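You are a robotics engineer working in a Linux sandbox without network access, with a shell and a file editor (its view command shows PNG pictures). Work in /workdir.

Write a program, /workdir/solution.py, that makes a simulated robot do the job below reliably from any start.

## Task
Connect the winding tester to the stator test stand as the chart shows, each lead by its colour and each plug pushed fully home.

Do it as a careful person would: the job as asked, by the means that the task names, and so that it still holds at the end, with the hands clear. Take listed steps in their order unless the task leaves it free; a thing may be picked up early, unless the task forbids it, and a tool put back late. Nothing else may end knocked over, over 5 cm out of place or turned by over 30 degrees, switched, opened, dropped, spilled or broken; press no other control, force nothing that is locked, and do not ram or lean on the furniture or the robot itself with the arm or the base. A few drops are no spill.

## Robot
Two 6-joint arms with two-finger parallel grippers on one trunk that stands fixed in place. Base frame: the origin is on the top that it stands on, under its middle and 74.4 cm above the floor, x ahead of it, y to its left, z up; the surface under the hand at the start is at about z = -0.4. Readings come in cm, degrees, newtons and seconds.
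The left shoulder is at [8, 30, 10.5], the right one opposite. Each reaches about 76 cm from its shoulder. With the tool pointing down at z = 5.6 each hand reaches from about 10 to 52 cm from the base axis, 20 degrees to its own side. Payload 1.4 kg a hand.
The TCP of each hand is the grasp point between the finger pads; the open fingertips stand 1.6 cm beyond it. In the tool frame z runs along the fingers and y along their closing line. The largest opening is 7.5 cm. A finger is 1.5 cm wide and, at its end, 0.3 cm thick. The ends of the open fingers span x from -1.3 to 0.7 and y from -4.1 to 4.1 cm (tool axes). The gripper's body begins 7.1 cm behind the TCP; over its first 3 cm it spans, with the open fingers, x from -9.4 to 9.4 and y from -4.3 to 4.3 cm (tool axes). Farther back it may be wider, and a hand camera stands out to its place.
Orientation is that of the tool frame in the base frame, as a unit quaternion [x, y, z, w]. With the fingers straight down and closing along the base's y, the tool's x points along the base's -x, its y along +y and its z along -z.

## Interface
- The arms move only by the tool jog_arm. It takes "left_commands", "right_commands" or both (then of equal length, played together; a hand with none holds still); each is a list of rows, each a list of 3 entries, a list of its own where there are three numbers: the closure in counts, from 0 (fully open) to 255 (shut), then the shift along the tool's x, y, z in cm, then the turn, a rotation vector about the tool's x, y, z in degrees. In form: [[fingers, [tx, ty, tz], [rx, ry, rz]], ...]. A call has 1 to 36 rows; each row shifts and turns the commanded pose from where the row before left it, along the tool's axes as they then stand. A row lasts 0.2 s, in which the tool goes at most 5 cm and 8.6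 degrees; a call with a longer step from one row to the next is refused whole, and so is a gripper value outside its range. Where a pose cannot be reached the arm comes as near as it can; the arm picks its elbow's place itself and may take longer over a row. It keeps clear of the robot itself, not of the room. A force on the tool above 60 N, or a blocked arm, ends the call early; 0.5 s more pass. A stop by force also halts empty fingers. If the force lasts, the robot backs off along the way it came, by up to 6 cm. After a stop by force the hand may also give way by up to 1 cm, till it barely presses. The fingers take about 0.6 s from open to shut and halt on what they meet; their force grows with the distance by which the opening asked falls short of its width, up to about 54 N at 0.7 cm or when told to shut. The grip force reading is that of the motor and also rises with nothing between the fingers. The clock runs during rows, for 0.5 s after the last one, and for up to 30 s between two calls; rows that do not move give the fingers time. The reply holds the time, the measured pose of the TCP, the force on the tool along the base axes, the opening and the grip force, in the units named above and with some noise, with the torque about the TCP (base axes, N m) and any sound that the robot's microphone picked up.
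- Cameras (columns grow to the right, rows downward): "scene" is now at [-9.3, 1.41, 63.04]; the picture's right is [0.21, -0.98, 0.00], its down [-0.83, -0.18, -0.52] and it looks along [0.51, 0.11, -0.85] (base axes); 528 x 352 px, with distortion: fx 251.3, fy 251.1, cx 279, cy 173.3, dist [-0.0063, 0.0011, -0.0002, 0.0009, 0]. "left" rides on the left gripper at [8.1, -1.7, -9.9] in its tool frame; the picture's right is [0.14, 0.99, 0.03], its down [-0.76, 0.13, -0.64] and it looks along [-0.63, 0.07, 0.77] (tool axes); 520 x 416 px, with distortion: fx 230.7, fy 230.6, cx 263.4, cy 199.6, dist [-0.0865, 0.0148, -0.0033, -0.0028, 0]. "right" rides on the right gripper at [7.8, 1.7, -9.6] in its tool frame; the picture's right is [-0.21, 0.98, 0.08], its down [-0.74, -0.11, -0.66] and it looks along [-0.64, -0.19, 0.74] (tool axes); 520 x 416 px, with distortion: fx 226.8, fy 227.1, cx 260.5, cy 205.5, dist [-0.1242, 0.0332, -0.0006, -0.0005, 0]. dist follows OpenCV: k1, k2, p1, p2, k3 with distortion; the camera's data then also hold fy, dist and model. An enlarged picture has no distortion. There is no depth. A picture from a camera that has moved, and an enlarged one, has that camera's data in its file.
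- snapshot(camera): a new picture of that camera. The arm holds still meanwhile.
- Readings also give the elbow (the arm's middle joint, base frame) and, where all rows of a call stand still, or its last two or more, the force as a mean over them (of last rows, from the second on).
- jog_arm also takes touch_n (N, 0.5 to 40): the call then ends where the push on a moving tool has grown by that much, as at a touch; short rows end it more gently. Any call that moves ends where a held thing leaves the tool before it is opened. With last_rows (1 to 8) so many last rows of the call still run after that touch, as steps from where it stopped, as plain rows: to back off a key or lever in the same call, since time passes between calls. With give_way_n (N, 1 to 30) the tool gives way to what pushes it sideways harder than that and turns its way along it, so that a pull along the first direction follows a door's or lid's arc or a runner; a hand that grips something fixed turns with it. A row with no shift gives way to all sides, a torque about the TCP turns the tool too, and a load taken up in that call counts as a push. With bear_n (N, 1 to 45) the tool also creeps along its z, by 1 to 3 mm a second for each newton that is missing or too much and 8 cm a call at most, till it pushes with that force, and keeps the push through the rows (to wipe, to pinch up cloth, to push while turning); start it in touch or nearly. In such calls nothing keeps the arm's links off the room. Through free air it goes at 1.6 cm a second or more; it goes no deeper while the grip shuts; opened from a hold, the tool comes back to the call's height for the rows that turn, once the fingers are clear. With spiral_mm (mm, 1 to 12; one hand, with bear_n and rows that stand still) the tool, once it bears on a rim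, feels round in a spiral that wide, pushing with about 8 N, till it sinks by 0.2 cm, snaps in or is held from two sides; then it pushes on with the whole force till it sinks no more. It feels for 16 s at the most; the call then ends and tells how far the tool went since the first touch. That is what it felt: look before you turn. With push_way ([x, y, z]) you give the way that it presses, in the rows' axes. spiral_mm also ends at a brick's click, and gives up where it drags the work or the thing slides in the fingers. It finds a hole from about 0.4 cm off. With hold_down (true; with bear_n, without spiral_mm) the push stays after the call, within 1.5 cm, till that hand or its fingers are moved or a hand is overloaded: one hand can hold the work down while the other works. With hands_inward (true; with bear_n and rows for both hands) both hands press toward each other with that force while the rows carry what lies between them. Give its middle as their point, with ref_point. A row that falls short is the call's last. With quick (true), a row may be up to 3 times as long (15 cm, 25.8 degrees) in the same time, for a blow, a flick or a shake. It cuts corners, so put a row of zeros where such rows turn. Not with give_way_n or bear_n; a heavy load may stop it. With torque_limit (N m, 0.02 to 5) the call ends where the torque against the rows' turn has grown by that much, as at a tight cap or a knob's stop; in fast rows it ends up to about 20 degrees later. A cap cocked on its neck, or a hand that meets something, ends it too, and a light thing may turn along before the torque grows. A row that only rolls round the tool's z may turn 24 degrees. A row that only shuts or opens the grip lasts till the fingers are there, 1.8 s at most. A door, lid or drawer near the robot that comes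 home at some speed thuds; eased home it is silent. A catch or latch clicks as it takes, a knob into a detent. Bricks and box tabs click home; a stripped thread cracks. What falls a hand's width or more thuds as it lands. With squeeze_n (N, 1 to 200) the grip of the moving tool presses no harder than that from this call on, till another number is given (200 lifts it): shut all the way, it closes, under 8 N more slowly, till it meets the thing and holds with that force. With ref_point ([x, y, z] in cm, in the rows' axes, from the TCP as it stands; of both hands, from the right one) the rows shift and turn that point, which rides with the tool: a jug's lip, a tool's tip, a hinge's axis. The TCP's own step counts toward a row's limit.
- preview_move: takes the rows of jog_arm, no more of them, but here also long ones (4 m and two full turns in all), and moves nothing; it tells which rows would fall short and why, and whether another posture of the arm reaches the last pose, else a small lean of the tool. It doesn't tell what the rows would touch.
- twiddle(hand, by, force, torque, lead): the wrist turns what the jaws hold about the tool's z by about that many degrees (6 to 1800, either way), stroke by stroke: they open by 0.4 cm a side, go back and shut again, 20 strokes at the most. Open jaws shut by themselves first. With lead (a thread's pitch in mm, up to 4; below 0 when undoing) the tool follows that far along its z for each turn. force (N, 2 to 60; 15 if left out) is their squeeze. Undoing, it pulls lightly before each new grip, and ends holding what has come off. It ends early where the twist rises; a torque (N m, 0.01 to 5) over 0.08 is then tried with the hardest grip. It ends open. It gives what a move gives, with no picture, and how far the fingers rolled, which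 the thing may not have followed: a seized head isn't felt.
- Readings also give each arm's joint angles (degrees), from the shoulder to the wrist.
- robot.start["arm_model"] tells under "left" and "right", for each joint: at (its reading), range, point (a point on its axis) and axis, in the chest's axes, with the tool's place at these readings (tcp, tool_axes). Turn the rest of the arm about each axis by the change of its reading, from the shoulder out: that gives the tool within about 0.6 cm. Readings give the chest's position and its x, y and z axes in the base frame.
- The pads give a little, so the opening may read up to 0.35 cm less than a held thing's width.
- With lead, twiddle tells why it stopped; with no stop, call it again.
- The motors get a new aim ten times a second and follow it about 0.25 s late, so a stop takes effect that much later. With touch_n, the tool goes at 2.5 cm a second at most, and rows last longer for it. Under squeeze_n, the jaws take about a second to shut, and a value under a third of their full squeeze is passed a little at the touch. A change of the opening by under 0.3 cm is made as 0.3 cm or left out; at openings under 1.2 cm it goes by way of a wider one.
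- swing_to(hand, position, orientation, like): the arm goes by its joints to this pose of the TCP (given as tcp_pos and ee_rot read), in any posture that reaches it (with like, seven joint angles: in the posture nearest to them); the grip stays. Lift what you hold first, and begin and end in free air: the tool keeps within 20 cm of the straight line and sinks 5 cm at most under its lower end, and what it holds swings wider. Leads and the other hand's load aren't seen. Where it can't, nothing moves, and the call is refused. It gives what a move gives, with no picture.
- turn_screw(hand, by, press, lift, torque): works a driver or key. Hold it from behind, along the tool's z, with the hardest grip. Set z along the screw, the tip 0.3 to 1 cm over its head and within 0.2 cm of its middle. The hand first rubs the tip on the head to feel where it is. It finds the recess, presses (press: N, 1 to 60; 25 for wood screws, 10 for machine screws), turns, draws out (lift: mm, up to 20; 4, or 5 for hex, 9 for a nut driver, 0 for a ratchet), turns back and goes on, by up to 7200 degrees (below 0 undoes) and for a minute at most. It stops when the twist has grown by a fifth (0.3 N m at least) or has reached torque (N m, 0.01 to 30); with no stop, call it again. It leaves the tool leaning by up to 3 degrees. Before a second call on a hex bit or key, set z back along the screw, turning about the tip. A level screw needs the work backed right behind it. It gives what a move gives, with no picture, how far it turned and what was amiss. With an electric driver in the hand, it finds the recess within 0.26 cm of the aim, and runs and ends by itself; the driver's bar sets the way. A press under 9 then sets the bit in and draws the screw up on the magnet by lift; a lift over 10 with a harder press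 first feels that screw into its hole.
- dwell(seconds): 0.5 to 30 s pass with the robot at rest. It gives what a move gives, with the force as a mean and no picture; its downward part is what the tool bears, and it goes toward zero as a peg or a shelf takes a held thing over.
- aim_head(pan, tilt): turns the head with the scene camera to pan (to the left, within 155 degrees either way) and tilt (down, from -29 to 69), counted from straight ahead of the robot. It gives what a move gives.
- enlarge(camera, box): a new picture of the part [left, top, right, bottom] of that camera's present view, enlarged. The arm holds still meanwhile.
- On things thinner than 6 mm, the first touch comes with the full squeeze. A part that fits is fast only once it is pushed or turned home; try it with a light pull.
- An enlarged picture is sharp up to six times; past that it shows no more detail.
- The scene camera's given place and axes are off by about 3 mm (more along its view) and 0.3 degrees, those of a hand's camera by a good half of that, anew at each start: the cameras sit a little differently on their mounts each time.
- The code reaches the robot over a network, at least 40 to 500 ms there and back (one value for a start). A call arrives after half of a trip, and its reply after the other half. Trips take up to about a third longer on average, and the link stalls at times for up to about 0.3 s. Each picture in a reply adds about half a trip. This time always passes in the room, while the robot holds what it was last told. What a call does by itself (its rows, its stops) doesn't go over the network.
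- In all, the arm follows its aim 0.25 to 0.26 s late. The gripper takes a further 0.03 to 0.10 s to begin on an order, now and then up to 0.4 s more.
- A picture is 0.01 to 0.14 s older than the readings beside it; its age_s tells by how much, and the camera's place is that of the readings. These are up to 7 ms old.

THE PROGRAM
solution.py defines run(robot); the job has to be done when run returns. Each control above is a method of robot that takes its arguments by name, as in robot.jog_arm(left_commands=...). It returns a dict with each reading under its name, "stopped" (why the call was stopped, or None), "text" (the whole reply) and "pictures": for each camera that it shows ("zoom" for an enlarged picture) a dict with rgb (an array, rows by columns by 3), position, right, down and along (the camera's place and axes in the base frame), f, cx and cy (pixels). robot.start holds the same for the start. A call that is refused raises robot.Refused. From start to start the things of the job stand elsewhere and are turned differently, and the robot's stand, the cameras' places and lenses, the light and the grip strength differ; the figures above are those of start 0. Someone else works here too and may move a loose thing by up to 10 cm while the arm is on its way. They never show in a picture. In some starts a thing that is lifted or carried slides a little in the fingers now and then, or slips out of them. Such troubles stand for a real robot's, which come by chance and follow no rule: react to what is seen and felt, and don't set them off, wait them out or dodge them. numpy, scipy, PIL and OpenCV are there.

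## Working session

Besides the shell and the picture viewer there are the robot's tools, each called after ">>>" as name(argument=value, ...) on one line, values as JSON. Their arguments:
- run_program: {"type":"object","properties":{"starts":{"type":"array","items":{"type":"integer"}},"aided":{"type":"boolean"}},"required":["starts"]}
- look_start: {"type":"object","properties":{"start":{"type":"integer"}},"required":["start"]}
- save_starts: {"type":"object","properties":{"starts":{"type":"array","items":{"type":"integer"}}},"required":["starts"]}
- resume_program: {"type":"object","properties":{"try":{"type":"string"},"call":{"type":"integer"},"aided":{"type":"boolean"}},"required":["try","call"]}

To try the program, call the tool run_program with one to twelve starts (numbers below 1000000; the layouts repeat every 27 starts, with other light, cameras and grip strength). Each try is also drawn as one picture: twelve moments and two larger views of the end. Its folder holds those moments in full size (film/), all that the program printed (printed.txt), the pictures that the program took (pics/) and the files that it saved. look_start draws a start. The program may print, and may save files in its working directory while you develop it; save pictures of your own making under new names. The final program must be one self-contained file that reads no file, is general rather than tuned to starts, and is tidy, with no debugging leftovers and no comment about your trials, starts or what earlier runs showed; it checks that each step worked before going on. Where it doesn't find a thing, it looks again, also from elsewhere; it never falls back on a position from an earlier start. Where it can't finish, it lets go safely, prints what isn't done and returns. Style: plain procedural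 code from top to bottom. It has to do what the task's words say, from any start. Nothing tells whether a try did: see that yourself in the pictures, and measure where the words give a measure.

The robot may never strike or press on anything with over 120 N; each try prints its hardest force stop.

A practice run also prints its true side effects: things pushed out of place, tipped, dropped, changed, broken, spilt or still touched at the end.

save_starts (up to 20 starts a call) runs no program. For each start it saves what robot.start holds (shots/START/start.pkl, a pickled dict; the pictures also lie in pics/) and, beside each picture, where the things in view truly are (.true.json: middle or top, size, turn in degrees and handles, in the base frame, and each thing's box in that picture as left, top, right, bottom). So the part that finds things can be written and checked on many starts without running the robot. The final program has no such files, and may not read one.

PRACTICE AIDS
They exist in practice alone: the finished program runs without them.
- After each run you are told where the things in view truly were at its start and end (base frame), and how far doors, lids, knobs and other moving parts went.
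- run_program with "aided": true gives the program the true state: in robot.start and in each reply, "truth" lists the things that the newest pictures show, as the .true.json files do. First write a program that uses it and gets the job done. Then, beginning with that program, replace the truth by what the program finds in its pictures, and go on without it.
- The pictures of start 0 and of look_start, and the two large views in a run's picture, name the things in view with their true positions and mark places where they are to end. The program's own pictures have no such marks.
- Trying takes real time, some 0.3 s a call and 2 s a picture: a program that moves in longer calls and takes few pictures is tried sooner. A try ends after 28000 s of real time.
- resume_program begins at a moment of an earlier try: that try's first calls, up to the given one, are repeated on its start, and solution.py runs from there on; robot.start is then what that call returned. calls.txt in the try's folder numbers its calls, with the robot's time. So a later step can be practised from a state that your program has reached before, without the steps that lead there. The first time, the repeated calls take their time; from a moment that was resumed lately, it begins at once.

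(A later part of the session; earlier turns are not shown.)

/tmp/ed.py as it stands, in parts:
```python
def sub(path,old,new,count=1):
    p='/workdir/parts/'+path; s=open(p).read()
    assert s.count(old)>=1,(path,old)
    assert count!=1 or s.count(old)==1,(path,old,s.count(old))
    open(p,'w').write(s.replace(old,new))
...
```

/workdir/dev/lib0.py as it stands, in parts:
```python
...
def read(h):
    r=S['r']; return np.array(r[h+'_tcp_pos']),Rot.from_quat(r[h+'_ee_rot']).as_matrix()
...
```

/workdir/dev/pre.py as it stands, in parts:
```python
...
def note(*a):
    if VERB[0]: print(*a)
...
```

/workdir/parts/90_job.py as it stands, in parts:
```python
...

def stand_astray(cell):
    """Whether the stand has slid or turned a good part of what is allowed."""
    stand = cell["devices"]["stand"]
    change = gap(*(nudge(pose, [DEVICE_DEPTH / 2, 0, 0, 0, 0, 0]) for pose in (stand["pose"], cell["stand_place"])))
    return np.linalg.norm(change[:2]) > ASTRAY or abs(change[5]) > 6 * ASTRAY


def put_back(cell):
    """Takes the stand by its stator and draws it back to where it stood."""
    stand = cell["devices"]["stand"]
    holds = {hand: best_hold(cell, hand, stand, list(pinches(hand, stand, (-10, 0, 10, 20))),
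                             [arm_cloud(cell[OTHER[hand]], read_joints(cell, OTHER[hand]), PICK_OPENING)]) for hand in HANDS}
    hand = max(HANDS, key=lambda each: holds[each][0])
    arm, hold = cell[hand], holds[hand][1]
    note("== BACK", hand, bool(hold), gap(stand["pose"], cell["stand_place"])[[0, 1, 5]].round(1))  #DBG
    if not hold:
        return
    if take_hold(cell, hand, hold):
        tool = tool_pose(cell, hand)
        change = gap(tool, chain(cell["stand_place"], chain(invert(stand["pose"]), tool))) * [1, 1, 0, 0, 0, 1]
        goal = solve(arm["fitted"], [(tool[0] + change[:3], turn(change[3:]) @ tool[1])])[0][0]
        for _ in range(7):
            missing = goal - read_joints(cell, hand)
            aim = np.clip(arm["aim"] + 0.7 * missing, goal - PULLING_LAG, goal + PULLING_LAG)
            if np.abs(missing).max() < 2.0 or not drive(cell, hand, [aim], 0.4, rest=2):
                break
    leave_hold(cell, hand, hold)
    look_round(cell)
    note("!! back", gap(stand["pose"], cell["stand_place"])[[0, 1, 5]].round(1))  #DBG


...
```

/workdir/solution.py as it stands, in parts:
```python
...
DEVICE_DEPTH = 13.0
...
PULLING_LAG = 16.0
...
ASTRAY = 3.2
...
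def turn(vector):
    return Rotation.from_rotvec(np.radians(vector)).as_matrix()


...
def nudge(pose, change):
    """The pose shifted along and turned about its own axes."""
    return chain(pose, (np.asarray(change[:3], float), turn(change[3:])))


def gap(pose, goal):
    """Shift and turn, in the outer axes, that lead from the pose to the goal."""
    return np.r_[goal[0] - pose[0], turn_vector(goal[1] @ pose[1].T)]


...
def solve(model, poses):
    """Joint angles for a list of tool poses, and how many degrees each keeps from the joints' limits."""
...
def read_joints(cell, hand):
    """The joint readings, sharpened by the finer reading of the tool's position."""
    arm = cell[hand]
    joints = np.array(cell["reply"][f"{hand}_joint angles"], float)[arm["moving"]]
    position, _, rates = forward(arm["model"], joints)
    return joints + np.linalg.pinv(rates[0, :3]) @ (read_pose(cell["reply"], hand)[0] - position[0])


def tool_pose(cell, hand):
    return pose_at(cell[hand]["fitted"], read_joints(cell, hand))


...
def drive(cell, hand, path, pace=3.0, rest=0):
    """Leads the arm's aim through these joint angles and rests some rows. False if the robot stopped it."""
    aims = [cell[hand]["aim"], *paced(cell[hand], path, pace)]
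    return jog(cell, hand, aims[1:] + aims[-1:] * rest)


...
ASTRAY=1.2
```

```bash
cd /workdir && cat parts/60_handling.py parts/80_freeing.py
```

```text
# ---------------------------------------------------------------- picking up and laying down
# A grip is the tool's pose in the frame of a plug that lies on the bench.

def grip_pose(cell, axes, along=0.0):
    """The grip whose pads lie that far ahead of their place for plugging, with the fingertips clear of the bench."""
    tips = np.array([FINGER_CORNER + [-x, side * (PICK_OPENING / 2 + 0.3), 0]
                     for x in (0, FINGER_SLOPE[1][0]) for side in (-1, 1)]) @ axes.T
    x, _, z = PLUGGING_PAD - axes @ PAD
    return np.array([x + along, -tips[:, 1].mean(), max(z, 0.05 - tips[:, 2].min()) - PLUG_HALF[2] * cell["scale"]]), axes


def plugging_grip(cell):
    """Leaning back so far that the gripper stays behind the plug's front."""
    return grip_pose(cell, hand_axes(0, PLUGGING_TILT))


def ease(cell, hand, tools):
    """For each pose of the tool, from 0 to 1, how easily the hand gets there; below 0 if it doesn't."""
    joints, room = solve(cell[hand]["fitted"], tools)
    return np.minimum(np.minimum((room - 3) / 12, (clearance(cell, hand, joints, PICK_OPENING) - 0.3) / 1.5), 1)


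def times_tried(cell, hand, tools):
    """For each pose of the tool, how often the hand has gone there for a plug since the last one went home."""
    return np.array([sum(np.linalg.norm(tool[0] - tried[0]) < 3 and np.trace(tool[1].T @ tried[1]) > 2.88
                         for tried in cell[hand]["tried"]) for tool in tools])


def meets_body(cell, hand, tool):
    """Whether the robot would stop the hand short of this pose, to keep it off its own body."""
    arm = cell[hand]
    rows = rows_through(arm, solve(arm["fitted"], [raised(tool, HOVER), shifted(tool, [-0.5, 0, -0.3])])[0])
    text = cell["robot"].preview_move(**{f"{hand}_commands": rows})["text"]
    if "every" not in text: note("preview", text)  #DBG
    return bool(re.search(r"row 2: [^;)]*body", text))


def ready_to_plug(cell, hand, colour, plug):
    """Whether the hand can take the plug with the plugging grip where it lies."""
    tool = chain(plug, plugging_grip(cell))
    note("ready?", ease(cell, hand, [tool, shifted(tool, HOVER * UP)]), room_round(cell, colour, plug))  #DBG
    return (room_round(cell, colour, plug) > 0.4 and ease(cell, hand, [tool, shifted(tool, HOVER * UP)]).min() > 0.2
            and not times_tried(cell, hand, [tool])[0] and not meets_body(cell, hand, tool))


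def choose_grip(cell, hands, colour, plug):
    """Merit, hand and grip of the best way to pick a plug up, rather with the first of the hands; or None."""
    styles = np.array(list(itertools.product((0, 180), (-28, -14, 0, 14, 28, 42), (-24, -12, 0, 12, 24),
                                             (-0.4, 0, 0.3))))
    grips = [grip_pose(cell, hand_axes(flip, tilt, lean), along) for flip, tilt, lean, along in styles]
    tools = [chain(plug, grip) for grip in grips]
    fingers = np.array(list(itertools.product((-0.6, -0.2, 0.2), (-1.5, -1.1, 0, 1.1, 1.5), [0])))
    spots = place(plug, fingers + np.outer(styles[:, 3], [1, 0, 0])[:, None])
    room = sample(room_on_bench(cell, colour), map_pixels(spots))
    merits = 2 * np.minimum(room, 0.4).mean(1) - np.abs(styles - [0, 14, 0, 0.3]) @ [0.008, 0.012, 0.04, 0.2]
    options = []
    for hand in hands:
        easy = np.minimum(ease(cell, hand, tools), ease(cell, hand, [raised(tool, HOVER) for tool in tools]))
        options += [(merit + each - 1.5 * (hand != hands[0]), hand, grip)
                    for merit, each, grip in zip(merits - times_tried(cell, hand, tools), easy, grips) if each > 0]
    while options:
        merit, hand, grip = max(options, key=lambda option: option[0])
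        note("grip", merit, hand, styles[[g is grip for g in grips]])  #DBG
        if not meets_body(cell, hand, chain(plug, grip)):
            return merit, hand, grip
        options = [option for option in options if option[1] != hand or np.trace(option[2][1].T @ grip[1]) < 2.95]
    return None


def raised(tool, height):
    """The tool drawn up from a plug, without brushing it sideways."""
    across = tool[1][:, 1]
    return shifted(tool, height * unit(UP - across[2] * across))


def free_spots(cell, colour, plug):
    """Poses for laying a plug down, as positions and axes, and how awkward each is.

    A plug that is pushed straight back along its cable would throw it into a loop."""
    grid = np.array(list(itertools.product(np.arange(18, 42, 2), np.arange(-42, 43, 2), np.arange(-90, 91, 15))))
    positions, axes = np.c_[grid[:, :2], np.full(len(grid), plug[0][2])], turn(np.outer(grid[:, 2], UP))
    around = np.array(list(itertools.product(np.arange(-3, 3.1), (-1.2, 0, 1.2), [0])))
    around = positions[:, None] + around @ axes.transpose(0, 2, 1)
    free = np.minimum(sample(room_on_bench(cell, colour), map_pixels(around)), room_at(cell, around) - 2).min(1)
    tail_shifts = positions - 8 * axes[:, :, 0] - place(plug, [-8, 0, 0])
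    pulled, straight = tail_shifts @ plug[1][:, 0], np.maximum(axes[:, :, 0] @ plug[1][:, 0], 0)
    cost = (2 * np.maximum(2 - free, 0) ** 2 + 0.008 * np.abs(wrap(grid[:, 2] - heading(plug[1][:, 0])))
            + 0.08 * np.linalg.norm(tail_shifts, axis=1) + 0.1 * np.maximum(pulled, 0)
            + 0.2 * np.maximum(-pulled - 5, 0) * straight)
    for device in cell["devices"].values():
        for other in device["plugged"]:
            anchor = place(socket_pose(device, other, device["pose"]), [-6, 0, 0])
            cost += np.maximum(8 - np.linalg.norm(positions - anchor, axis=1), 0)
            if other == colour:
                span = np.linalg.norm(positions - 4 * axes[:, :, 0] - anchor, axis=1)
                cost += np.maximum(span - 0.82 * CABLE_LENGTH * cell["scale"], 0) ** 2
    return positions, axes, cost


def choose_spot(cell, hand, spots, taker, grips, spring):
    """The least awkward spot where this hand can lay its plug and the taker can use one of the grips, or None.

    The cable may turn the plug by spring degrees once it is let go."""
    positions, axes, cost = spots
    for part in np.array_split(np.argsort(cost)[:np.sum(cost < cost.min() + 9)], 8):
        poses = list(zip(positions[part], axes[part]))
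        if not poses:
            break
        laying = [ease(cell, hand, [shifted(chain(pose, invert(cell[hand]["held"])), rise * UP) for pose in poses])
                  for rise in (0, HOVER)]
        taking = [[ease(cell, taker, [chain(nudge(pose, [0, 0, 0, 0, 0, yaw]), grip) for pose in poses])
                   for yaw in {0, spring}] for grip in grips]
        easy = (np.minimum(np.min(laying, axis=0) + 0.25, np.max(taking, axis=0).min(0))
                - times_tried(cell, taker, [chain(pose, grips[0]) for pose in poses]))
        if easy.max() > 0.4:
            best = np.where(easy > 0.4, cost[part] - easy, np.inf).argmin()
            note("spot", poses[best][0], heading(poses[best][1][:, 0]), cost[part][best], easy[best])  #DBG
            return poses[best]
    note("!! NO SPOT")  #DBG
    return None


def sight_plug(cell, hand, colour, guess, search):
    """The pose of a lying plug in the hand camera's picture, or None. The plug may be rolled onto its edge."""
    view, guess = close_up(cell, hand, guess[0], 6 + 3 * search), upright(guess)
    doubt = [0.4 + search / 2, 0.4 + search / 2, 0.3, 12, 3, 3 + 5 * search]
    found, best = None, 0.4
    for roll, yaw in ((0, 0), (30, 0), (-30, 0), (0, 15), (0, -15)):
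        pose, quality = fit_plug(cell, view, colour, guess, doubt, search, (roll, 0, yaw * search / 2))
        note("sight", colour, search, roll, yaw, "off", chain(invert(guess), pose)[0], turn_vector(guess[1].T @ pose[1]), quality)  #DBG
        merit = quality - 0.3 * max(abs(pose[0][2] - guess[0][2]) - 0.4, 0) - 0.05 * bool(roll or yaw)
        if merit > best:
            found, best = pose, merit
        if best > 0.75:
            break
    STAT["merit"] = best  #DBG
    return chain(found, HALF_TURN) if found and search > 1 and turned_round(view, colour, found) else found


def holds_plug(cell, hand, wider=BY_EDGES):
    """Whether the fingers stand as wide as one plug, or at most so much wider."""
    return -0.3 < cell["reply"][f"{hand}_width"] - 2 * PLUG_HALF[1] * cell["scale"] < wider


def record_grip(cell, hand, plug):
    """Records how a plug that lies between the fingers sits in the hand once they have squared it up."""
    position, axes = chain(invert(tool_pose(cell, hand)), plug)
    ahead, left = unit(axes[:, 0] * [1, 0, 1]), np.array([0, np.sign(axes[1, 1]), 0])
    cell[hand]["held"] = position * [1, 0, 1], np.array([ahead, left, np.cross(ahead, left)]).T
    note("rel", place(invert((position, axes)), PAD), np.degrees(np.arcsin(ahead[2])), cell["reply"][hand + "_contact_force"])  #DBG


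def feels_plug(cell, hand):
    """Shuts the fingers gently and tells whether they find a plug square between them, and nothing else."""
    set_fingers(cell, hand, 0.0, GENTLE_SQUEEZE)
    note("gentle", cell["reply"][hand + "_width"] - 2 * PLUG_HALF[1] * cell["scale"], cell["reply"][hand + "_grip_force"])  #DBG
    return holds_plug(cell, hand, SQUARELY)


def room_round(cell, colour, plug):
    """How far other leads keep from a lying plug and the places of the fingers beside it."""
    around = place(plug, list(itertools.product(np.arange(-2, 2.1, 0.5), np.arange(-1.5, 1.6, 0.5), [0])))
    return sample(room_on_bench(cell, colour), map_pixels(around)).min()


def midway(arm):
    """How far along the tool's y the hand's camera sees the middle between the fingers."""
    return np.median(arm["middles"] or [0.0])


def tool_on(cell, hand, plug, planned, grip):
    """The tool's pose for a grip. As far as the arm can, it follows the plug's slope and most of its roll."""
    rolled = turn_vector(upright(plug)[1].T @ plug[1])[0]
    lean = np.degrees(np.arctan(grip[1][2, 1] / grip[1][1, 1]))
    askew = wrap(4 * (rolled - lean)) / 4 * (abs(rolled) > 12)
    roll = np.sign(askew) * np.clip(abs(askew) - 8, 0, 24)
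    poses = [shifted(nudge(upright(plug), [0, 0, 0, each, 0, 0]), 0.012 * abs(each) * UP) for each in (roll, roll / 2, 0)]
    tools = [nudge(chain(pose, grip), [0, -midway(cell[hand]), 0, 0, 0, 0]) for pose in poses + [(plug[0], planned[1])]]
    if roll: note("!! rolled", round(rolled), round(roll), np.r_[ease(cell, hand, tools[:3]) > 0, True].argmax())  #DBG
    return tools[np.r_[ease(cell, hand, tools[:3]) > 0, True].argmax()]


def grasp(cell, hand, colour, guess, planned, grip):
    """From close by, brings the fingers round a plug and shuts them. Tells where it lies, or None if they missed it.

    Among other leads they go gently, and higher up if they seem to have caught a cable with the plug."""
    arm = cell[hand]
    plug = sight_plug(cell, hand, colour, guess, 0.8) or guess
    crowded = room_round(cell, colour, plug) < 0.3
    for rise in (0.0, 0.4):
        if not glide(cell, hand, raised(tool_on(cell, hand, plug, planned, grip), rise), 0.7, within=0.12):
            return None
        plug = sight_plug(cell, hand, colour, plug, 0.5) or plug
        if rise or not crowded or feels_plug(cell, hand) or cell["reply"][f"{hand}_width"] < 1.0:
            break
        note("!! wide", round(cell["reply"][hand + "_width"] - 2 * PLUG_HALF[1] * cell["scale"], 2))  #DBG
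        set_fingers(cell, hand, PICK_OPENING)
    record_grip(cell, hand, plug)
    set_fingers(cell, hand, 0.0, FIRM_SQUEEZE if crowded else FULL_SQUEEZE)
    if not holds_plug(cell, hand, WITH_CABLE if crowded else BY_EDGES):
        note("TAKE FAILED", cell["reply"][hand + "_width"])  #DBG
        snapshot(cell, hand)  #DBG
        arm["held"] = None
    return arm["held"] and upright(plug)


def take(cell, hand, colour, planned, grip):
    """Goes to a plug and grips it. Tells where it lies, or None if it isn't in the hand."""
    arm = cell[hand]
    arm["tried"].append(chain(planned, grip))
    arm["opening"] = PICK_OPENING + 1.0
    if not travel(cell, hand, raised(chain(planned, grip), HOVER)):
        return None
    plug = sight_plug(cell, hand, colour, planned, 2.0)
    if plug and plug[1][:, 0] @ planned[1][:, 0] < 0:
        note("!! reversed")  #DBG
        planned, grip = chain(planned, HALF_TURN), chain(HALF_TURN, grip)
    if not plug or not glide(cell, hand, raised(tool_on(cell, hand, plug, planned, grip), 2.4), within=0.15):
        note("TAKE FAILED", "unseen")  #DBG
        return None
    arm["opening"] = PICK_OPENING
    return grasp(cell, hand, colour, plug, planned, grip)


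def slip_out(cell, hand, colour, plug):
    """Draws a gripped plug lengthwise from under any cable that lies across it."""
    along = np.arange(-4.0, 3.6, 0.2)
    crossed = along[sample(room_on_bench(cell, colour), map_pixels(place(plug, np.outer(along, [1, 0, 0])))) < 0.3]
    if len(crossed):
        tool = tool_pose(cell, hand)
        fingers = place(invert(plug), place(tool, FINGER_CORNER * UP))[0]
        way = crossed[crossed > fingers].min() - 5.5 if crossed.max() > fingers else crossed.max() + 6.0
        note("!! slip", round(way, 1))  #DBG
        goal = shifted(tool, plug[1] @ [way, 0, 0.3])
        if ease(cell, hand, [goal])[0] > 0:
            glide(cell, hand, goal)


def lift(cell, hand):
    """Draws the gripped plug up from the bench and takes a full grip. False if it isn't in the hand then."""
    risen = glide(cell, hand, raised(tool_pose(cell, hand), HOVER))
    return risen and set_fingers(cell, hand, 0.0) and holds_plug(cell, hand)


def set_down(cell, hand, spot):
    """Carries the plug to a spot on the bench and keeps hold of it."""
    goal = chain(spot, invert(cell[hand]["held"]))
    return (travel(cell, hand, shifted(goal, HOVER * UP), 2.5) and glide(cell, hand, goal, 1.0)
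            and holds_plug(cell, hand))


def tip_back(cell, hand, colour):
    """Changes to the plugging grip: the lightly shut pads turn on the plug, then part a little to let it lie flat."""
    arm, tool = cell[hand], tool_pose(cell, hand)
    plug = level(chain(tool, arm["held"]))
    tilt = np.degrees(np.arcsin(tool[1][:, 2] @ plug[1][:, 0]))
    pad = np.r_[place(tool, PAD)[:2], cell["table"] + PLUGGING_PAD[2]]
    turned = [plug[1] @ hand_axes(0, each) for each in np.linspace(tilt, PLUGGING_TILT, 5)]
    path, room = solve(arm["fitted"], [(pad - axes @ PAD, axes) for axes in turned])
    if room[-1] < 0:
        return False
    path = path[room >= 0]
    ways = np.clip(np.diff(path, axis=0, prepend=path[:1]) / 0.3, -1, 1)
    aims = [strained(arm, joints, PAD, plug[1] @ [1.0, 0, -4], way) for joints, way in zip(path, ways)]
    tipped = jog(cell, hand, 3 * [arm["aim"]], squeeze_n=1) and drive(cell, hand, aims, 1.2, rest=1)
    note("pivot", tilt, room.min(), "pad", (place(tool_pose(cell, hand), PAD) - pad) @ plug[1], "grip", cell["reply"][hand + "_grip_force"], cell["reply"][hand + "_width"])  #DBG
    relax(cell, hand)
    set_fingers(cell, hand, cell["reply"][f"{hand}_width"] + 0.25)
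    note("parted", arm["opening"], cell["reply"][hand + "_width"], cell["reply"][hand + "_grip_force"])  #DBG
    set_fingers(cell, hand, 0.0)
    along = place(invert(arm["held"]), PAD)[0]
    middle = np.r_[place(tool_pose(cell, hand), PAD)[:2], lying_height(cell)] - along * plug[1][:, 0]
    record_grip(cell, hand, (middle, plug[1]))
    return tipped and measure_held(cell, hand, colour)


def lay_ready(cell, hand, spots, taker, spring):
    """Carries the plug to one of the spots from which the taker can plug it in. False if it didn't get there."""
    spot = choose_spot(cell, hand, spots, taker, [plugging_grip(cell), grip_pose(cell, hand_axes(0, 14))], spring)
    note("!! laid")  #DBG
    return spot and set_down(cell, hand, spot)


def let_go(cell, hand):
    """Lays whatever the hand holds on the bench below it, opens the fingers and draws them up."""
    arm = cell[hand]
    if arm["held"] and cell["reply"][f"{hand}_width"] > 0.5:
        plug = chain(tool_pose(cell, hand), arm["held"])
        backs = np.outer(np.arange(12), [-1, 0, 0])
        below = plug[0] * [1, 1, 0] + (lying_height(cell) + 0.3) * UP + backs
        best = np.minimum(room_at(cell, below), 7).argmax()
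        glide(cell, hand, shifted(tool_pose(cell, hand), backs[best]))
        glide(cell, hand, shifted(tool_pose(cell, hand), (below[best] - plug[0]) * UP), 1.0)
    if arm["opening"] < PICK_OPENING:
        set_fingers(cell, hand, PICK_OPENING)
    arm["held"] = None
    if tool_pose(cell, hand)[0][2] < cell["table"] + HOVER:
        glide(cell, hand, raised(tool_pose(cell, hand), HOVER))


# ---------------------------------------------------------------- leads that are caught

def silhouette(cell, device):
    """The part of the map that a device covers, as the head camera sees it."""
    eye = cell["lenses"]["scene"]["pose"][0]
    covered = np.zeros(cell["maps"]["black"].shape, np.uint8)
    for pose, low, high in device_boxes(device):
        rays = place(pose, list(itertools.product(*zip(low, high)))) - eye
        corners = map_pixels(eye + rays * (lying_height(cell) - eye[2]) / rays[:, 2:])
        cv2.fillConvexPoly(covered, cv2.convexHull(corners.round().astype(np.int32)), 1)
    return covered > 0


def pinned_lead(cell):
    """The colour of a lead that runs in under a device and comes out elsewhere, and that device; or None."""
    devices = list(cell["devices"].values())
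    distances = [ndimage.distance_transform_edt(~silhouette(cell, device)) / MAP_RES for device in devices]
    for colour, (device, away) in itertools.product(sorted(COLOURS, key="black".__eq__), zip(devices, distances)):
        depth = place(invert(device["pose"]), map_points(0))[..., 0]
        shown = lead_patches(cell, colour) & (depth < 0.9 * DEVICE_DEPTH) & ((np.min(distances, axis=0) > 0.3) | (depth < 0.2))
        pieces, _ = ndimage.label(ndimage.binary_dilation(shown, iterations=6))
        holding = {pieces[tuple(map_pixels(pose[0])[::-1].astype(int))]: score
                   for score, pose in likely_plugs(cell, colour)[:2]}
        ends = [piece for piece in np.unique(pieces[shown & (away < 2.0)])
                if away[pieces == piece].max() > 3.5 or holding.get(piece, 0) > 1.0]
        if len(ends) > 1 and len(holding) > 1:
            return colour, device
    return None


def brace(cell, hand, device):
    """Leans shut fingers lightly on the top of a device's panel. False if the hand doesn't get there."""
    arm, ahead = cell[hand], device["pose"][1][:, 0]
    nose = FINGER_CORNER - [FINGER_SLOPE[1][0], 0, 0]
    spots = [(0, SIDE[hand] * aside, PANEL_HEIGHT[device["kind"]] - 1.3) for aside in (0, 2.2, 6.6)]
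    tools = [(point - axes @ nose, axes) for point in on_device(device, spots)
             for axes in (hand_axes(heading(ahead) - SIDE[hand] * 20, tilt) for tilt in (52, 64))]
    joints, room = solve(arm["fitted"], tools)
    tool, joints = tools[np.argmax(room > 6)], joints[np.argmax(room > 6)]
    aim = strained(arm, joints, nose, BRACING * ahead, np.sign(inward_rates(arm, joints, device["pose"])))
    arm["opening"] = 0.0
    note("brace", room)  #DBG
    return (room.max() > 6 and travel(cell, hand, shifted(tool, 1.5 * UP - 3 * ahead))
            and glide(cell, hand, shifted(tool, -ahead), 1.0, within=0.15) and drive(cell, hand, [aim], 0.4))


def heave(cell, hand):
    """Pulls up on the gripped stator till the stand rises a little, or as hard as the hand may."""
    arm, tool = cell[hand], tool_pose(cell, hand)
    joints = solve(arm["fitted"], [shifted(tool, 0.8 * UP)])[0][0]
    for force in np.arange(4, HEAVING + 1):
        lifting = drive(cell, hand, [strained(arm, joints, PAD, force * UP)], 0.6, rest=2)
        note("heave", force, gap(tool, tool_pose(cell, hand)))  #DBG
        if not lifting or tool_pose(cell, hand)[0][2] > tool[0][2] + 0.9:
            break


def draw_out(cell, hand, device, spot):
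    """Pulls the gripped plug away from the device and lays it on the spot."""
    tool = tool_pose(cell, hand)
    ahead, aside, _ = place(invert(device["pose"]), tool[0])
    cell[hand]["most_lag"] = PULLING_LAG
    set_fingers(cell, hand, 0.0)
    if glide(cell, hand, shifted(tool, device["pose"][1] @ [min(-5 - ahead, 0), np.sign(aside), 1.5])):
        set_down(cell, hand, spot)
    cell[hand]["most_lag"] = SNAG_LAG
    relax(cell, hand)
    snapshot(cell, "scene")  #DBG


def pull_free(cell, colour, device):
    """Draws a lead out from under the front of a device. The other hand lifts the device, or keeps it from following."""
    plugs = sorted(loose_plugs(cell, colour, 2), key=lambda plug: -place(invert(device["pose"]), plug[0])[0])
    for plug, far_plug in zip(plugs, plugs[::-1]):
        hand = HANDS[int(place(invert(device["pose"]), plug[0])[1] < 0)]
        option = choose_grip(cell, [hand], colour, plug)
        if option:
            break
    else:
        return
    grip, other, spot = option[2], OTHER[hand], None
    note("== FREE", colour, hand)  #DBG
    if take(cell, hand, colour, plug, grip):
        positions, axes, cost = free_spots(cell, colour, plug)
        short = np.linalg.norm(plug[0] - far_plug[0]) + 3 - np.linalg.norm(positions - far_plug[0], axis=1)
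        behind = place(invert(device["pose"]), positions)[:, 0] + 13
        spots = positions, axes, cost + 0.5 * np.maximum(short, 0) + np.maximum(behind, 0)
        spot = choose_spot(cell, hand, spots, hand, [grip], 0)
    if not spot:
        let_go(cell, hand)
        return
    beside = [arm_cloud(cell[hand], read_joints(cell, hand), PICK_OPENING)]
    hold = device["kind"] == "stand" and best_hold(cell, other, device, list(pinches(other, device, (-10, 0, 10))), beside)[1]
    if hold:
        if take_hold(cell, other, hold):
            resting = read_joints(cell, other)
            heave(cell, other)
            draw_out(cell, hand, device, spot)
            drive(cell, other, [resting], 0.3, rest=2)
        let_go(cell, hand)
        leave_hold(cell, other, hold)
    else:
        braced = brace(cell, other, device)
        note("!! braced", braced)  #DBG
        draw_out(cell, hand, device, spot)
        let_go(cell, hand)
        if braced:
            relax(cell, other, pace=0.4)
            glide(cell, other, shifted(tool_pose(cell, other), -5 * device["pose"][1][:, 0]))


def tug_lead(cell, colour):
    """Takes a lead by its cable, near a loose end, and draws that end toward the middle of the bench."""
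    shown = lead_patches(cell, colour)
    covered = ndimage.binary_opening(shown, np.ones((9, 9)))
    for device in cell["devices"].values():
        covered |= silhouette(cell, device)
    points = map_points(lying_height(cell))[shown & ~ndimage.binary_dilation(covered, iterations=40)][::8]
    poses = [(point, turn([0, 0, heading(np.linalg.svd(points[apart < 1.5] - point)[2][0]) + flip]))
             for point, apart in zip(points[::3], cdist(points[::3], points)) for flip in (0, 180)]
    if not poses:
        return
    points, middle = np.array([pose[0] for pose in poses]), np.array([*BENCH_MIDDLE, lying_height(cell)])
    ends = [pose[0] for _, pose in likely_plugs(cell, colour)[:1]]
    merits = 2 * np.minimum(sample(room_on_bench(cell, colour), map_pixels(points)), 2.0)
    merits += 0.15 * (-cdist(points, ends)[:, 0] if ends else cdist(points, [middle])[:, 0])
    for device in cell["devices"].values():
        if colour in device["plugged"]:
            merits -= np.maximum(20 - cdist(points, [socket_pose(device, colour, device["pose"])[0]])[:, 0], 0)
    tools = [shifted(chain(pose, grip_pose(cell, hand_axes(0, 0))), -0.75 * UP) for pose in poses]
    merits = [merits - 3 * times_tried(cell, hand, tools) + 10 * (ease(cell, hand, tools) > 0.6) for hand in HANDS]
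    side, best = np.unravel_index(np.argmax(merits), np.shape(merits))
    hand, tool = HANDS[side], tools[best]
    note("== TUG", colour, hand, tool[0].round())  #DBG
    cell[hand]["tried"].append(tool)
    cell[hand]["opening"] = PICK_OPENING + 0.6
    if travel(cell, hand, raised(tool, HOVER)) and glide(cell, hand, tool, 0.7, within=0.2):
        if 0.1 < set_fingers(cell, hand, 0.0, GENTLE_SQUEEZE) < 0.7 and glide(cell, hand, raised(tool, 3.0)):
            way = middle - points[best]
            path, room = solve(cell[hand]["fitted"], [shifted(tool, 3 * UP + step * unit(way)) for step in (3, 6, 9)])
            carry(cell, hand, path[room > 0], 1.5)
            glide(cell, hand, shifted(tool_pose(cell, hand), -2 * UP))
        note("!! tugged", cell["reply"][hand + "_width"])  #DBG
    let_go(cell, hand)
```

```bash
cd /workdir && cat > /tmp/e44.py <<'EOF'
exec(open('/workdir/dev/ed.py').read())
sub('90_job.py', '''        goal = solve(arm["fitted"], [(tool[0] + change[:3], turn(change[3:]) @ tool[1])])[0][0]
        for _ in range(7):
            missing = goal - read_joints(cell, hand)
            aim = np.clip(arm["aim"] + 0.7 * missing, goal - PULLING_LAG, goal + PULLING_LAG)
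            if np.abs(missing).max() < 2.0 or not drive(cell, hand, [aim], 0.4, rest=2):
                break
''', '''        goals = [(tool[0] + share * change[:3], turn(share * change[3:]) @ tool[1]) for share in (1, 0.7, 0.4, 0)]
        path, room = solve(arm["fitted"], goals)
        goal, joints = goals[np.argmax(room > 0)], path[np.argmax(room > 0)]
        for _ in range(8):
            aim = np.clip(arm["aim"] + 0.7 * (joints - read_joints(cell, hand)), joints - PULLING_LAG, joints + PULLING_LAG)
            if straying(tool_pose(cell, hand), goal) < 0.7 or not drive(cell, hand, [aim], 0.4, rest=2):
                break
            note("backing", gap(tool_pose(cell, hand), goal), arm["aim"] - read_joints(cell, hand))  #DBG
''')
sub('90_job.py', '''def stand_astray(cell):
    """Whether the stand has slid or turned a good part of what is allowed."""
    stand = cell["devices"]["stand"]
    change = gap(*(nudge(pose, [DEVICE_DEPTH / 2, 0, 0, 0, 0, 0]) for pose in (stand["pose"], cell["stand_place"])))
    return np.linalg.norm(change[:2]) > ASTRAY or abs(change[5]) > 6 * ASTRAY
''', '''def straying(pose, goal):
    """How far a pose has slid from another on the bench, with six degrees of turn counting as a cm."""
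    change = gap(pose, goal)
    return max(np.linalg.norm(change[:2]), abs(change[5]) / 6)


def stand_astray(cell):
    poses = cell["devices"]["stand"]["pose"], cell["stand_place"]
    return straying(*(nudge(pose, [DEVICE_DEPTH / 2, 0, 0, 0, 0, 0]) for pose in poses)) > ASTRAY
''')
EOF
python3 /tmp/e44.py && python3 dev/build.py && grep -n "^ASTRAY" solution.py; cat dev/build.py; cat dev/pre.py; cat parts/50_looking.py
```

```text
[] 2281 lines
65:ASTRAY = 3.2
import sys,glob
# build.py [final | dev] [file.py ...] ["python line" ...]
args=sys.argv[1:]
s=''.join(open(f).read() for f in sorted(glob.glob('/workdir/parts/*.py')))
if 'final' in args: s=''.join(l for l in s.splitlines(True) if not l.rstrip().endswith('#DBG')).rstrip()+'\n'
else:
    s+=''.join(open(f).read() for f in args if f.endswith('.py'))
    s+=open('/workdir/dev/prelude.py').read()
    s+=''.join(a+'\n' for a in args if '=' in a)
compile(s,'solution.py','exec'); open('/workdir/solution.py','w').write(s); print(args,len(s.splitlines()),'lines')
import pickle,sys,json,os,glob,time
sys.path.insert(0,'/workdir/dev')
import numpy as np, cv2
from mont import mont
np.set_printoptions(precision=2,suppress=True,linewidth=200)
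STAT={}; VERB=[True]; KEPT=[]
def note(*a):
    if VERB[0]: print(*a)
def keep(kind,**k): KEPT.append(dict(k,kind=kind))
for f in sorted(glob.glob('/workdir/parts/*.py')): exec(compile(open(f).read(),f,'exec'))
def bgr(im): return np.ascontiguousarray(np.clip(im,0,255).astype(np.uint8)[...,::-1])
def draw_fit(k,size=240,span=3.2,gain=1.0):
    v=k['view']; c=project(v,k['pose'][0]); per=v['f'][0]/((k['pose'][0]-v['pose'][0])@v['pose'][1][:,2]); z=size/(2*span*per)
    M=np.array([[z,0,size/2-z*c[0]],[0,z,size/2-z*c[1]]])
    im=bgr(255*(np.clip(cv2.warpAffine(v['image'],M,(size,size),flags=cv2.INTER_CUBIC),0,255)/255)**gain); T=lambda p:tuple(((np.asarray(p)*z+M[:,2])*16).round().astype(int).tolist())
    pts,_=outline(v,k['pose'],plug_cloud(k['scale']))
    for p in project(v,place(k['pose'],pts)): cv2.circle(im,T(p),8,(255,255,255),-1,cv2.LINE_AA,4)
    for p,w in zip(k['edges'],k['weight']):
        if w>.3: cv2.circle(im,T(p),8,(255,0,255),-1,cv2.LINE_AA,4)
    cv2.circle(im,T(project(v,place(k['pose'],[(PLUG_HALF[0]+PIN_LENGTH)*k['scale'],0,0]))),32,(255,255,0),1,cv2.LINE_AA,4)
    return im
def load_run(d):
    K=pickle.load(open(d+'/kept.pkl','rb'))
    return K
def pic_file(d,i):
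    return sorted([f for f in glob.glob(d+'/pics/*.png') if not os.path.basename(f).startswith('000_')],key=lambda f:int(os.path.basename(f).split('_')[0]))[i-1+int(os.environ.get('OFF',0))]
def with_image(d,v):
    if 'image' not in v: v['image']=cv2.imread(pic_file(d,v['id']))[...,::-1].astype(np.float32)
    return v
def keep_map(image): pass
def checkpoint(cell): pass
def amend(**k): KEPT[-1].update(k)

def pic_view(f):
    j=json.load(open(f[:-4]+'.json')); j['rgb']=cv2.imread(f)[...,::-1]; return as_view(j)
def call_pics(d):
    calls=[int(l.split()[0]) for l in open(d+'/calls.txt') if 'snap' in l or 'enl' in l]
    F=sorted([f for f in glob.glob(d+'/pics/*.png') if not os.path.basename(f).startswith('000_')],key=lambda f:int(os.path.basename(f).split('_')[0]))
    return dict(zip(calls,F[int(os.environ.get('OFF',0)):]))
def cell_at(d,call):
    C=sorted(glob.glob(d+'/cell_*.pkl'),key=lambda f:int(f.split('_')[-1][:-4]))
    return pickle.load(open(([f for f in C if int(f.split('_')[-1][:-4])>=call] or C[-1:])[0],'rb'))
def remap(d,call):
    global scan_bench,keep_map
    call=min((int(f[-8:-4]) for f in glob.glob(d+'/map_*.jpg')),key=lambda c:abs(c-call))
    P=call_pics(d); cell=cell_at(d,call); got=[]
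    scan_bench=lambda cell:[pic_view(P[c]) for c in range(call-5,call+1)]; keep_map=got.append
    map_leads(cell); return cell,got[0]
# ---------------------------------------------------------------- looking

def snapshot(cell, camera):
    view = as_view(cell["robot"].snapshot(camera=camera)["pictures"][camera])
    view["id"] = STAT["pics"]  #DBG
    if camera in HANDS:
        view["pose"] = chain(tool_pose(cell, camera), cell[camera]["mount"])
    cell["lenses"][camera] = view
    return view


def turn_head(cell, pan, tilt):
    cell["robot"].aim_head(pan=pan, tilt=tilt)
    snapshot(cell, "scene")


def close_up(cell, camera, point, span):
    """An enlarged picture that shows span cm from side to side round a point."""
    lens = cell["lenses"][camera]
    if camera in HANDS:
        lens = {**lens, "pose": chain(tool_pose(cell, camera), cell[camera]["mount"])}
    size = np.array(lens["image"].shape[1::-1])
    depth = max((point - lens["pose"][0]) @ lens["pose"][1][:, 2], 1.0)
    box = np.ceil(size * np.clip(span * lens["f"][0] / depth / size[0], 1 / 6, 0.9))
    corner = np.clip(project(lens, point) - box / 2, 0, size - box).round()
    reply = cell["robot"].enlarge(camera=camera, box=np.r_[corner, corner + box].astype(int).tolist())
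    view = as_view(reply["pictures"]["zoom"])
    view["id"] = STAT["pics"]  #DBG
    return {**view, "pose": lens["pose"]}


def scan_bench(cell):
    """Enlarged pictures of the head camera that together show the whole work place."""
    return [close_up(cell, "scene", np.array([x, y, cell["table"]]), 52) for x in (43, 19) for y in (32, 0, -32)]


def survey_devices(cell):
    """Finds both devices in the head camera's pictures. False if one is missing."""
    found = {}
    for pose in 2 * HEAD_POSES:
        turn_head(cell, *pose)
        for kind, device in find_socket_rows(cell, scan_bench(cell)).items():
            if measure_panel(cell, device, close_up(cell, "scene", device["pose"][0] + UP, 31)):
                found[kind] = device
        if len(found) == len(PANEL_HEIGHT):
            cell.update(devices=found, scale=np.mean([device["scale"] for device in found.values()]))
            cell.setdefault("stand_place", found["stand"]["pose"])
            return True
    return False


def follow_device(cell, device):
    """Finds a device again, also if it has been moved. Gives a close view in its panel's frame, or None."""
    for shift in sorted(itertools.product((0, -5, 5, -10, 10), repeat=2), key=np.linalg.norm):
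        guess = shifted(device["pose"], [*shift, 0])
        view = close_up(cell, "scene", guess[0] + UP, 31)
        cameras = (locate_camera({**device, "pose": nudge(guess, [0, 0, 0, 0, 0, yaw])}, view, 2.0)
                   for yaw in (0, -12, 12, -24, 24))
        camera = next(filter(None, cameras), None)
        if camera:
            sockets = socket_places(device)
            seen = project({**view, "pose": camera}, sockets)

            def misfit(spot):
                return (project(view, place(panel_pose(cell, *spot, device["scale"]), sockets)) - seen).ravel()

            spot = least_squares(misfit, [*guess[0][:2], heading(guess[1][:, 0])]).x
            note("follow", device["kind"], shift, spot, STAT)  #DBG
            device["pose"] = panel_pose(cell, *spot, device["scale"])
            return {**view, "pose": chain(invert(device["pose"]), view["pose"])}
    note("follow FAILED", device["kind"])  #DBG
    return None


def behind_something(cell, point):
    """Whether the head camera sees a device or the robot on its way to this point."""
    eye = cell["lenses"]["scene"]["pose"][0]
    return room_at(cell, point + np.outer(np.linspace(0, 0.25, 30), eye - point)).min() < -0.2


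def map_leads(cell):
    """Maps where each colour shows on the bench, up to a lead's length to either side of the devices."""
    image, seen = table_map(scan_bench(cell), lying_height(cell))
    middle = np.mean([device["pose"][0] for device in cell["devices"].values()], axis=0)
    seen &= np.abs(map_points(0) - middle)[..., 1] < CABLE_LENGTH
    bench, smooth = np.median(image[seen], axis=0) + 1, blur(image, 1.0)
    balanced = smooth * (bench.mean() / bench) ** 0.8
    cell["maps"] = {colour: np.maximum(likeness(smooth, colour), likeness(balanced, colour)) * seen for colour in COLOURS}
    keep_map(image)  #DBG


def lead_patches(cell, colour):
    """Where a lead shows on the map. Small dark patches, and those that hug another lead, are shadows."""
    if colour != "black":
        return cell["maps"][colour] > 0.5
    beside = ndimage.binary_dilation(np.any([lead_patches(cell, name) for name in TINTS], axis=0), iterations=2)
    dark = cell["maps"]["black"] * ~beside
    patches, _ = ndimage.label(ndimage.binary_opening(dark > 0.5, np.ones((2, 2))))
    return (patches > 0) & (np.bincount(patches.ravel(), (dark > 0.8).ravel())[patches] > 1.5 * MAP_RES ** 2)


def room_on_bench(cell, colour):
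    """A map of how far it is to the nearest lead of another colour."""
    own = ndimage.binary_dilation(lead_patches(cell, colour), iterations=2)
    others = np.any([lead_patches(cell, name) for name in COLOURS if name != colour], axis=0)
    return ndimage.distance_transform_edt(own | ~others).astype(np.float32) / MAP_RES


def likely_plugs(cell, colour):
    return [(score, pose) for score, pose in plug_candidates(cell["maps"][colour], lying_height(cell))
            if not behind_something(cell, pose[0])]


def loose_plugs(cell, colour, count, least=1.3):
    """Poses of up to count plugs of a colour that lie on the bench and show with more than the least merit."""
    found = []
    for score, guess in likely_plugs(cell, colour)[:6]:
        if sum(merit > 1.7 for merit, _ in found) == count:
            break
        view = close_up(cell, "scene", guess[0], 20)
        pose, quality = fit_plug(cell, view, colour, guess, [0.5, 0.5, 0.02, 3, 3, 10], 0.6)
        note("candidate", colour, pose[0], heading(pose[1][:, 0]), score, quality)  #DBG
        found.append((score + quality, level(pose)))
    return [pose for merit, pose in sorted(found, key=lambda each: -each[0])[:count] if merit > least]


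def seek_plugs(cell, colour, count):
    """Like loose_plugs, but turns the head and looks again till a plug shows."""
    plugs = loose_plugs(cell, colour, count)
    if plugs:
        return plugs
    for pose in HEAD_POSES[::-1]:
        note("!! seek", colour)  #DBG
        turn_head(cell, *pose)
        map_leads(cell)
        plugs = loose_plugs(cell, colour, count)
        if plugs:
            turn_head(cell, *HEAD_POSES[0])
            break
    return plugs


def sight_panel(cell, hand, device):
    """The panel's pose as this hand's camera sees it, or None."""
    view = snapshot(cell, hand)
    camera = locate_camera(device, view, 1.0)
    if not camera: note("NO PANEL", STAT)  #DBG
    return camera and chain(view["pose"], invert(camera))


def calibrate(cell, hand):
    """Shows the panels to the hand's camera from several sides, to learn where the hand truly is."""
    arm = cell[hand]
    arm["opening"] = FULL_OPENING
    far, near = sorted(cell["devices"].values(), key=lambda device: SIDE[hand] * device["pose"][0][1])
    for device, back, aside, up, yaw, tilt in ((near, 11, 0, 9, 0, 20), (near, 10, 6, 5, -25, 25), (near, 7, 0, 4, 0, 38),
                                               (near, 10, -6, 5, 25, 25), (far, 9, 5, 6, -25, 38)):
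        pose = np.array([-back, SIDE[hand] * aside, up]), hand_axes(SIDE[hand] * yaw, tilt)
        if travel(cell, hand, chain(device["pose"], pose)):
            camera = locate_camera(device, snapshot(cell, hand), 1.5 if arm["sightings"] else 5.0)
            note("sighting", hand, camera is not None, STAT)  #DBG
            if camera:
                add_sighting(cell, hand, chain(device["pose"], camera))
    return len(arm["sightings"]) > 1
```

```bash
cd /workdir && cat parts/30_plugs.py; ls runs | tail -20
```

```text
# ---------------------------------------------------------------- the plugs
# A plug's frame lies in the middle of its body: x toward the pin, z up.

def lying_height(cell):
    return cell["table"] + PLUG_HALF[2] * cell["scale"]


def level(pose):
    return pose[0], turn([0, 0, heading(pose[1][:, 0])])


def upright(pose):
    """Like level, but a plug that clearly slopes keeps its slope."""
    slope = -np.degrees(np.arcsin(pose[1][2, 0]))
    return nudge(level(pose), [0, 0, 0, 0, slope * (abs(slope) > 5), 0])


def tints(image):
    """Red over green, blue over green and brightness, all as logarithms."""
    red, green, blue = np.moveaxis(np.log(np.asarray(image, np.float32) + 8), -1, 0)
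    return np.stack([red - green, blue - green, np.maximum(red, np.maximum(green, blue))], -1)


def tinged(tint, colour, least):
    """From 0 to 1, how clearly each tint is that colour's, with more than the least share of its strength."""
    wanted = np.array(TINTS[colour], np.float32)
    share = tint[..., :2] @ wanted / (wanted @ wanted)
    aligned = share * np.linalg.norm(wanted) / (np.linalg.norm(tint[..., :2], axis=-1) + 1e-6)
    return np.clip((share - least) / 0.25, 0, 1) * np.clip((aligned - 0.8) / 0.08, 0, 1)


def likeness(image, colour):
    """From 0 to 1, how much each pixel looks like a lead of that colour."""
    tint = tints(image)
    if colour != "black":
        return tinged(tint, colour, 0.45)
    darker = np.percentile(tint[..., 2], 75) - tint[..., 2]
    return np.clip((darker - 0.45) / 0.3, 0, 1) * np.clip((0.45 - np.linalg.norm(tint[..., :2], axis=-1)) / 0.2, 0, 1)


def plug_stencil(yaw, res):
    """Weights that answer to a plug seen from above: body and tail on, all round it off."""
    x, y = np.mgrid[4.4:-4.41:-1 / res, 4.4:-4.41:-1 / res]
    along, across, _ = np.moveaxis(np.stack([x, y, 0 * x], -1) @ turn([0, 0, yaw]), -1, 0)
    across = np.abs(across)
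    parts = [(1.0, (np.abs(along) < 1.4) & (across < 0.55)),
             (-0.7, (np.abs(along) < 1.8) & (np.abs(across - 1.45) < 0.25)),
             (-0.6, (np.abs(along - 2.75) < 0.45) & (across < 0.7)),
             (-0.4, (np.abs(along + 3.1) < 0.5) & (np.abs(across - 1.0) < 0.35)),
             (0.3, (np.abs(along + 2.9) < 0.7) & (across < 0.17))]
    return sum(weight * part / part.sum() for weight, part in parts).astype(np.float32)


def plug_candidates(shown, height):
    """Likely poses of plugs in a map of one colour, the best first."""
    small = blur(shown, 1.0)[::2, ::2]
    yaws = np.arange(0, 360, 10)
    scores = np.array([cv2.filter2D(small, -1, plug_stencil(yaw, MAP_RES / 2)) for yaw in yaws])
    best = scores.max(0)
    peaks = np.argwhere((best == ndimage.maximum_filter(best, 11)) & (best > 0.55))
    peaks = sorted(map(tuple, peaks), key=lambda peak: -best[peak])
    points = map_points(height)[::2, ::2]
    return [(best[peak], (points[peak], turn([0, 0, yaws[scores[:, peak[0], peak[1]].argmax()]])))
            for peak in peaks]


def plug_cloud(scale):
    """Points on the rounded corners of a plug's body."""
    ways = [way for way in itertools.product((0, 0.3, 0.62, 1), repeat=3) if max(way) == 1]
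    corner = PLUG_HALF - PLUG_ROUNDING + PLUG_ROUNDING * unit(ways)
    return scale * np.concatenate([corner * signs for signs in itertools.product((-1, 1), repeat=3)])


def outline(view, pose, cloud):
    """Points of a convex body that lie on its outline in the picture, and the outward normals there."""
    pixels = project(view, place(pose, cloud))
    hull = cv2.convexHull(pixels.astype(np.float32), returnPoints=False).ravel()
    hull = np.r_[hull, hull[0]]
    sides = np.diff(pixels[hull], axis=0)
    along = np.r_[0, np.cumsum(np.linalg.norm(sides, axis=1))]
    spots = (np.arange(96) + 0.5) / 96 * along[-1]
    points = np.stack([np.interp(spots, along, values) for values in cloud[hull].T], -1)
    return points, unit(sides[np.searchsorted(along, spots) - 1][:, ::-1] * [1, -1])


def fill(view, points):
    """The pixels that the hull of these points covers."""
    mask = np.zeros(view["image"].shape[:2], np.float32)
    return cv2.fillConvexPoly(mask, cv2.convexHull(project(view, points).round().astype(np.int32)), 1.0)


def find_edges(view, shown, pixels, normals, reach, width):
    """Where the colour ends along each normal, and how clearly."""
    steps = np.arange(-reach - width, reach + width, 0.5)
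    spots = pixels[:, None] + normals[:, None] * steps[:, None]
    window = np.r_[np.ones(round(2 * width)), 0, -np.ones(round(2 * width))] / round(2 * width)
    drop = ndimage.correlate1d(sample(shown, spots), window, axis=1)
    slope = np.linalg.norm(ndimage.gaussian_filter1d(sample(view["image"], spots), 1.6, axis=1, order=1), axis=-1)
    score = np.clip(drop, 0, 1) ** 2 * np.sqrt(slope) * np.clip(1.2 - 0.5 * np.abs(steps) / reach, 0, 1)
    best = np.clip((score * (np.abs(steps) <= reach)).argmax(1), 3, len(steps) - 4)
    each = np.arange(len(pixels))
    best += np.argmax([slope[each, best + k] for k in range(-2, 3)], axis=0) - 2
    return steps[best] + 0.5 * peak_offset(*(slope[each, best + k] for k in (-1, 0, 1))), drop[each, best]


def edge_likeness(view, colour, per_cm, rim, pale):
    """Like likeness, for close views.

    With pale, a face also counts that is only faintly tinged against the rim round the plug; without, only a vivid one.
    Black is told from its soft shadow by being darker than what lies next to it."""
    tint = tints(blur(view["image"], max(1.0, 0.02 * per_cm)))
    if colour == "black":
        grey = np.clip((0.5 - np.linalg.norm(tint[..., :2], axis=-1)) / 0.2, 0, 1)
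        return 0.5 + 0.5 * np.minimum(np.tanh((blur(tint[..., 2], 0.15 * per_cm) - tint[..., 2]) / 0.08), grey)
    shown = tinged(tint, colour, 0.45)
    lead, ground = tint[shown > 0.5], tint[(rim > 0) & (shown < 0.5)]
    if pale and len(ground):
        return 0.4 * shown + 0.6 * tinged(tint - np.median(ground, axis=0), colour, 0.1)
    if not pale and len(lead):
        vivid = np.percentile(np.linalg.norm(lead[:, :2], axis=1), 80) / np.linalg.norm(TINTS[colour])
        return tinged(tint, colour, max(0.45, float(vivid) / 2))
    return shown


def fit_plug(cell, view, colour, guess, doubt, search, first_turn=(0, 0, 0), front=np.inf):
    """The plug's pose from its outline, and the share of the outline that fits.

    doubt tells how far the guess may be off along and about its own axes;
    the plug is sought up to search cm from it. The outline counts up to x = front.
    Seen from behind, the long faces mirror the room, so that only the rear face counts."""
    cloud = whole = plug_cloud(cell["scale"])
    if unit(guess[0] - view["pose"][0]) @ guess[1][:, 0] > 0.945:
        cloud = whole[whole[:, 0] < 0]
    per_cm = view["f"][0] / ((guess[0] - view["pose"][0]) @ view["pose"][1][:, 2])
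    change = np.r_[0.0, 0.0, 0.0, first_turn]
    body, hull, around = (fill(view, place(nudge(guess, change), points))
                          for points in (cloud, whole, whole + 0.3 * np.sign(whole)))
    if per_cm < 0 or body.sum() < (0.8 * per_cm) ** 2:
        return guess, 0.0
    rim = around - hull
    shown = edge_likeness(view, colour, per_cm, rim, cloud is whole)
    if colour == "black":
        soft = blur(body, 0.1 * per_cm)
        body, rim = body * (1 - soft), soft * (1 - body)
    left, top, wide, high = cv2.boundingRect(around.astype(np.uint8))
    stencil = (body / body.sum() - 0.7 * rim / max(rim.sum(), 1))[top:top + high, left:left + wide]
    far = round(search * per_cm)
    area = np.pad(shown, far)[top:top + high + 2 * far, left:left + wide + 2 * far]
    away = np.hypot(*np.mgrid[-far:far + 1, -far:far + 1]) / far
    shift = np.array(cv2.minMaxLoc(cv2.matchTemplate(area, stencil, cv2.TM_CCORR) - 0.1 * away ** 2)[3]) - far
    for reach in (None, 0.35, 0.2, 0.12, 0.08):
        points, normals = outline(view, nudge(guess, change), cloud)
        pixels = project(view, place(nudge(guess, change), points))
        if reach is None:
            offsets, clear, noise = normals @ shift, np.ones(len(points)), 0.3
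        else:
            offsets, clear = find_edges(view, shown, pixels, normals, max(reach * per_cm, 2), max(0.1 * per_cm, 2))
            noise = max(reach / 4, 0.5 / per_cm)
        weight = np.clip((clear - 0.12) / 0.25, 0, 1) * (points[:, 0] < front)

        def errors(change):
            moved = project(view, place(nudge(guess, change), points)) - pixels
            return ((moved * normals).sum(1) - offsets) / per_cm / noise

        def misfit(change):
            error = errors(change)
            return np.r_[0.5 * weight * np.sign(error) * np.sqrt(np.log1p(error ** 2)), change / doubt]

        change = least_squares(misfit, change, x_scale=[0.1, 0.1, 0.1, 3, 3, 3], max_nfev=15).x
    keep("fit", view=view, colour=colour, guess=guess, doubt=doubt, search=search, scale=cell["scale"], pose=nudge(guess, change), edges=pixels + normals * offsets[:, None], weight=weight)  #DBG
    return nudge(guess, change), np.mean(weight * (np.abs(errors(change)) < 2))


def turned_round(view, colour, pose):
    """Whether the plug's tapering tail shows where its pin is taken to be."""
    shown = likeness(blur(view["image"], 1.0), colour).astype(np.float32)
    beyond = np.array(list(itertools.product((2.1, 2.4, 2.7), (-0.25, 0, 0.25), [0])))
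    ahead, behind = (sample(shown, project(view, place(pose, way * beyond))).mean() for way in (1, -1))
    return ahead > behind + 0.5


def fit_pitch(cell, view, pose):
    """Tips a plug that is seen from behind about its rear face, till its top ends where the picture shows."""
    pitches = np.arange(-12, 25, 0.1)
    rear = np.array([(PLUG_ROUNDING - PLUG_HALF[0]) * cell["scale"], 0, 0])
    poses = [chain(nudge(pose, [*rear, 0, -pitch, 0]), (-rear, np.eye(3))) for pitch in pitches]
    edge = np.outer(np.linspace(-0.3, 0.3, 25), [0, 1, 0]) + PLUG_HALF[2] * cell["scale"] * UP
    pixels = project(view, [place(each, edge - rear) for each in poses])
    start = project(view, place(pose, edge + rear))
    beyond = (pixels - start)[:, 0] @ unit(pixels[-1, 0] - pixels[0, 0]) > 0.3 * np.linalg.norm(start[-1] - start[0])
    slope = np.linalg.norm(np.median(ndimage.gaussian_filter1d(
        np.log(sample(view["image"], pixels) + 20), 2.0, axis=0, order=1), axis=1), axis=1) * beyond
    earlier = np.maximum.accumulate(np.r_[np.zeros(8), slope[:-8]])
    score = slope / (earlier + 0.004) / (1 + (pitches / np.where(pitches < 0, 4, 8)) ** 2)
    best = (score * (slope == ndimage.maximum_filter1d(slope, 9))).argmax()
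    note("pitch", pitches[best], score[best], slope[best] * 100)  #DBG
    amend(pose=poses[best] if score[best] > 1.0 else pose)  #DBG
    return poses[best] if score[best] > 1.0 else pose


039_start46
039_start57
039_start69
040_start45
040_start48
040_start57
041_start27
041_start35
041_start45
041_start47
041_start49
041_start50
041_start51
041_start52
041_start53
041_start57
042_start41
042_start49
042_start51
042_start57
```

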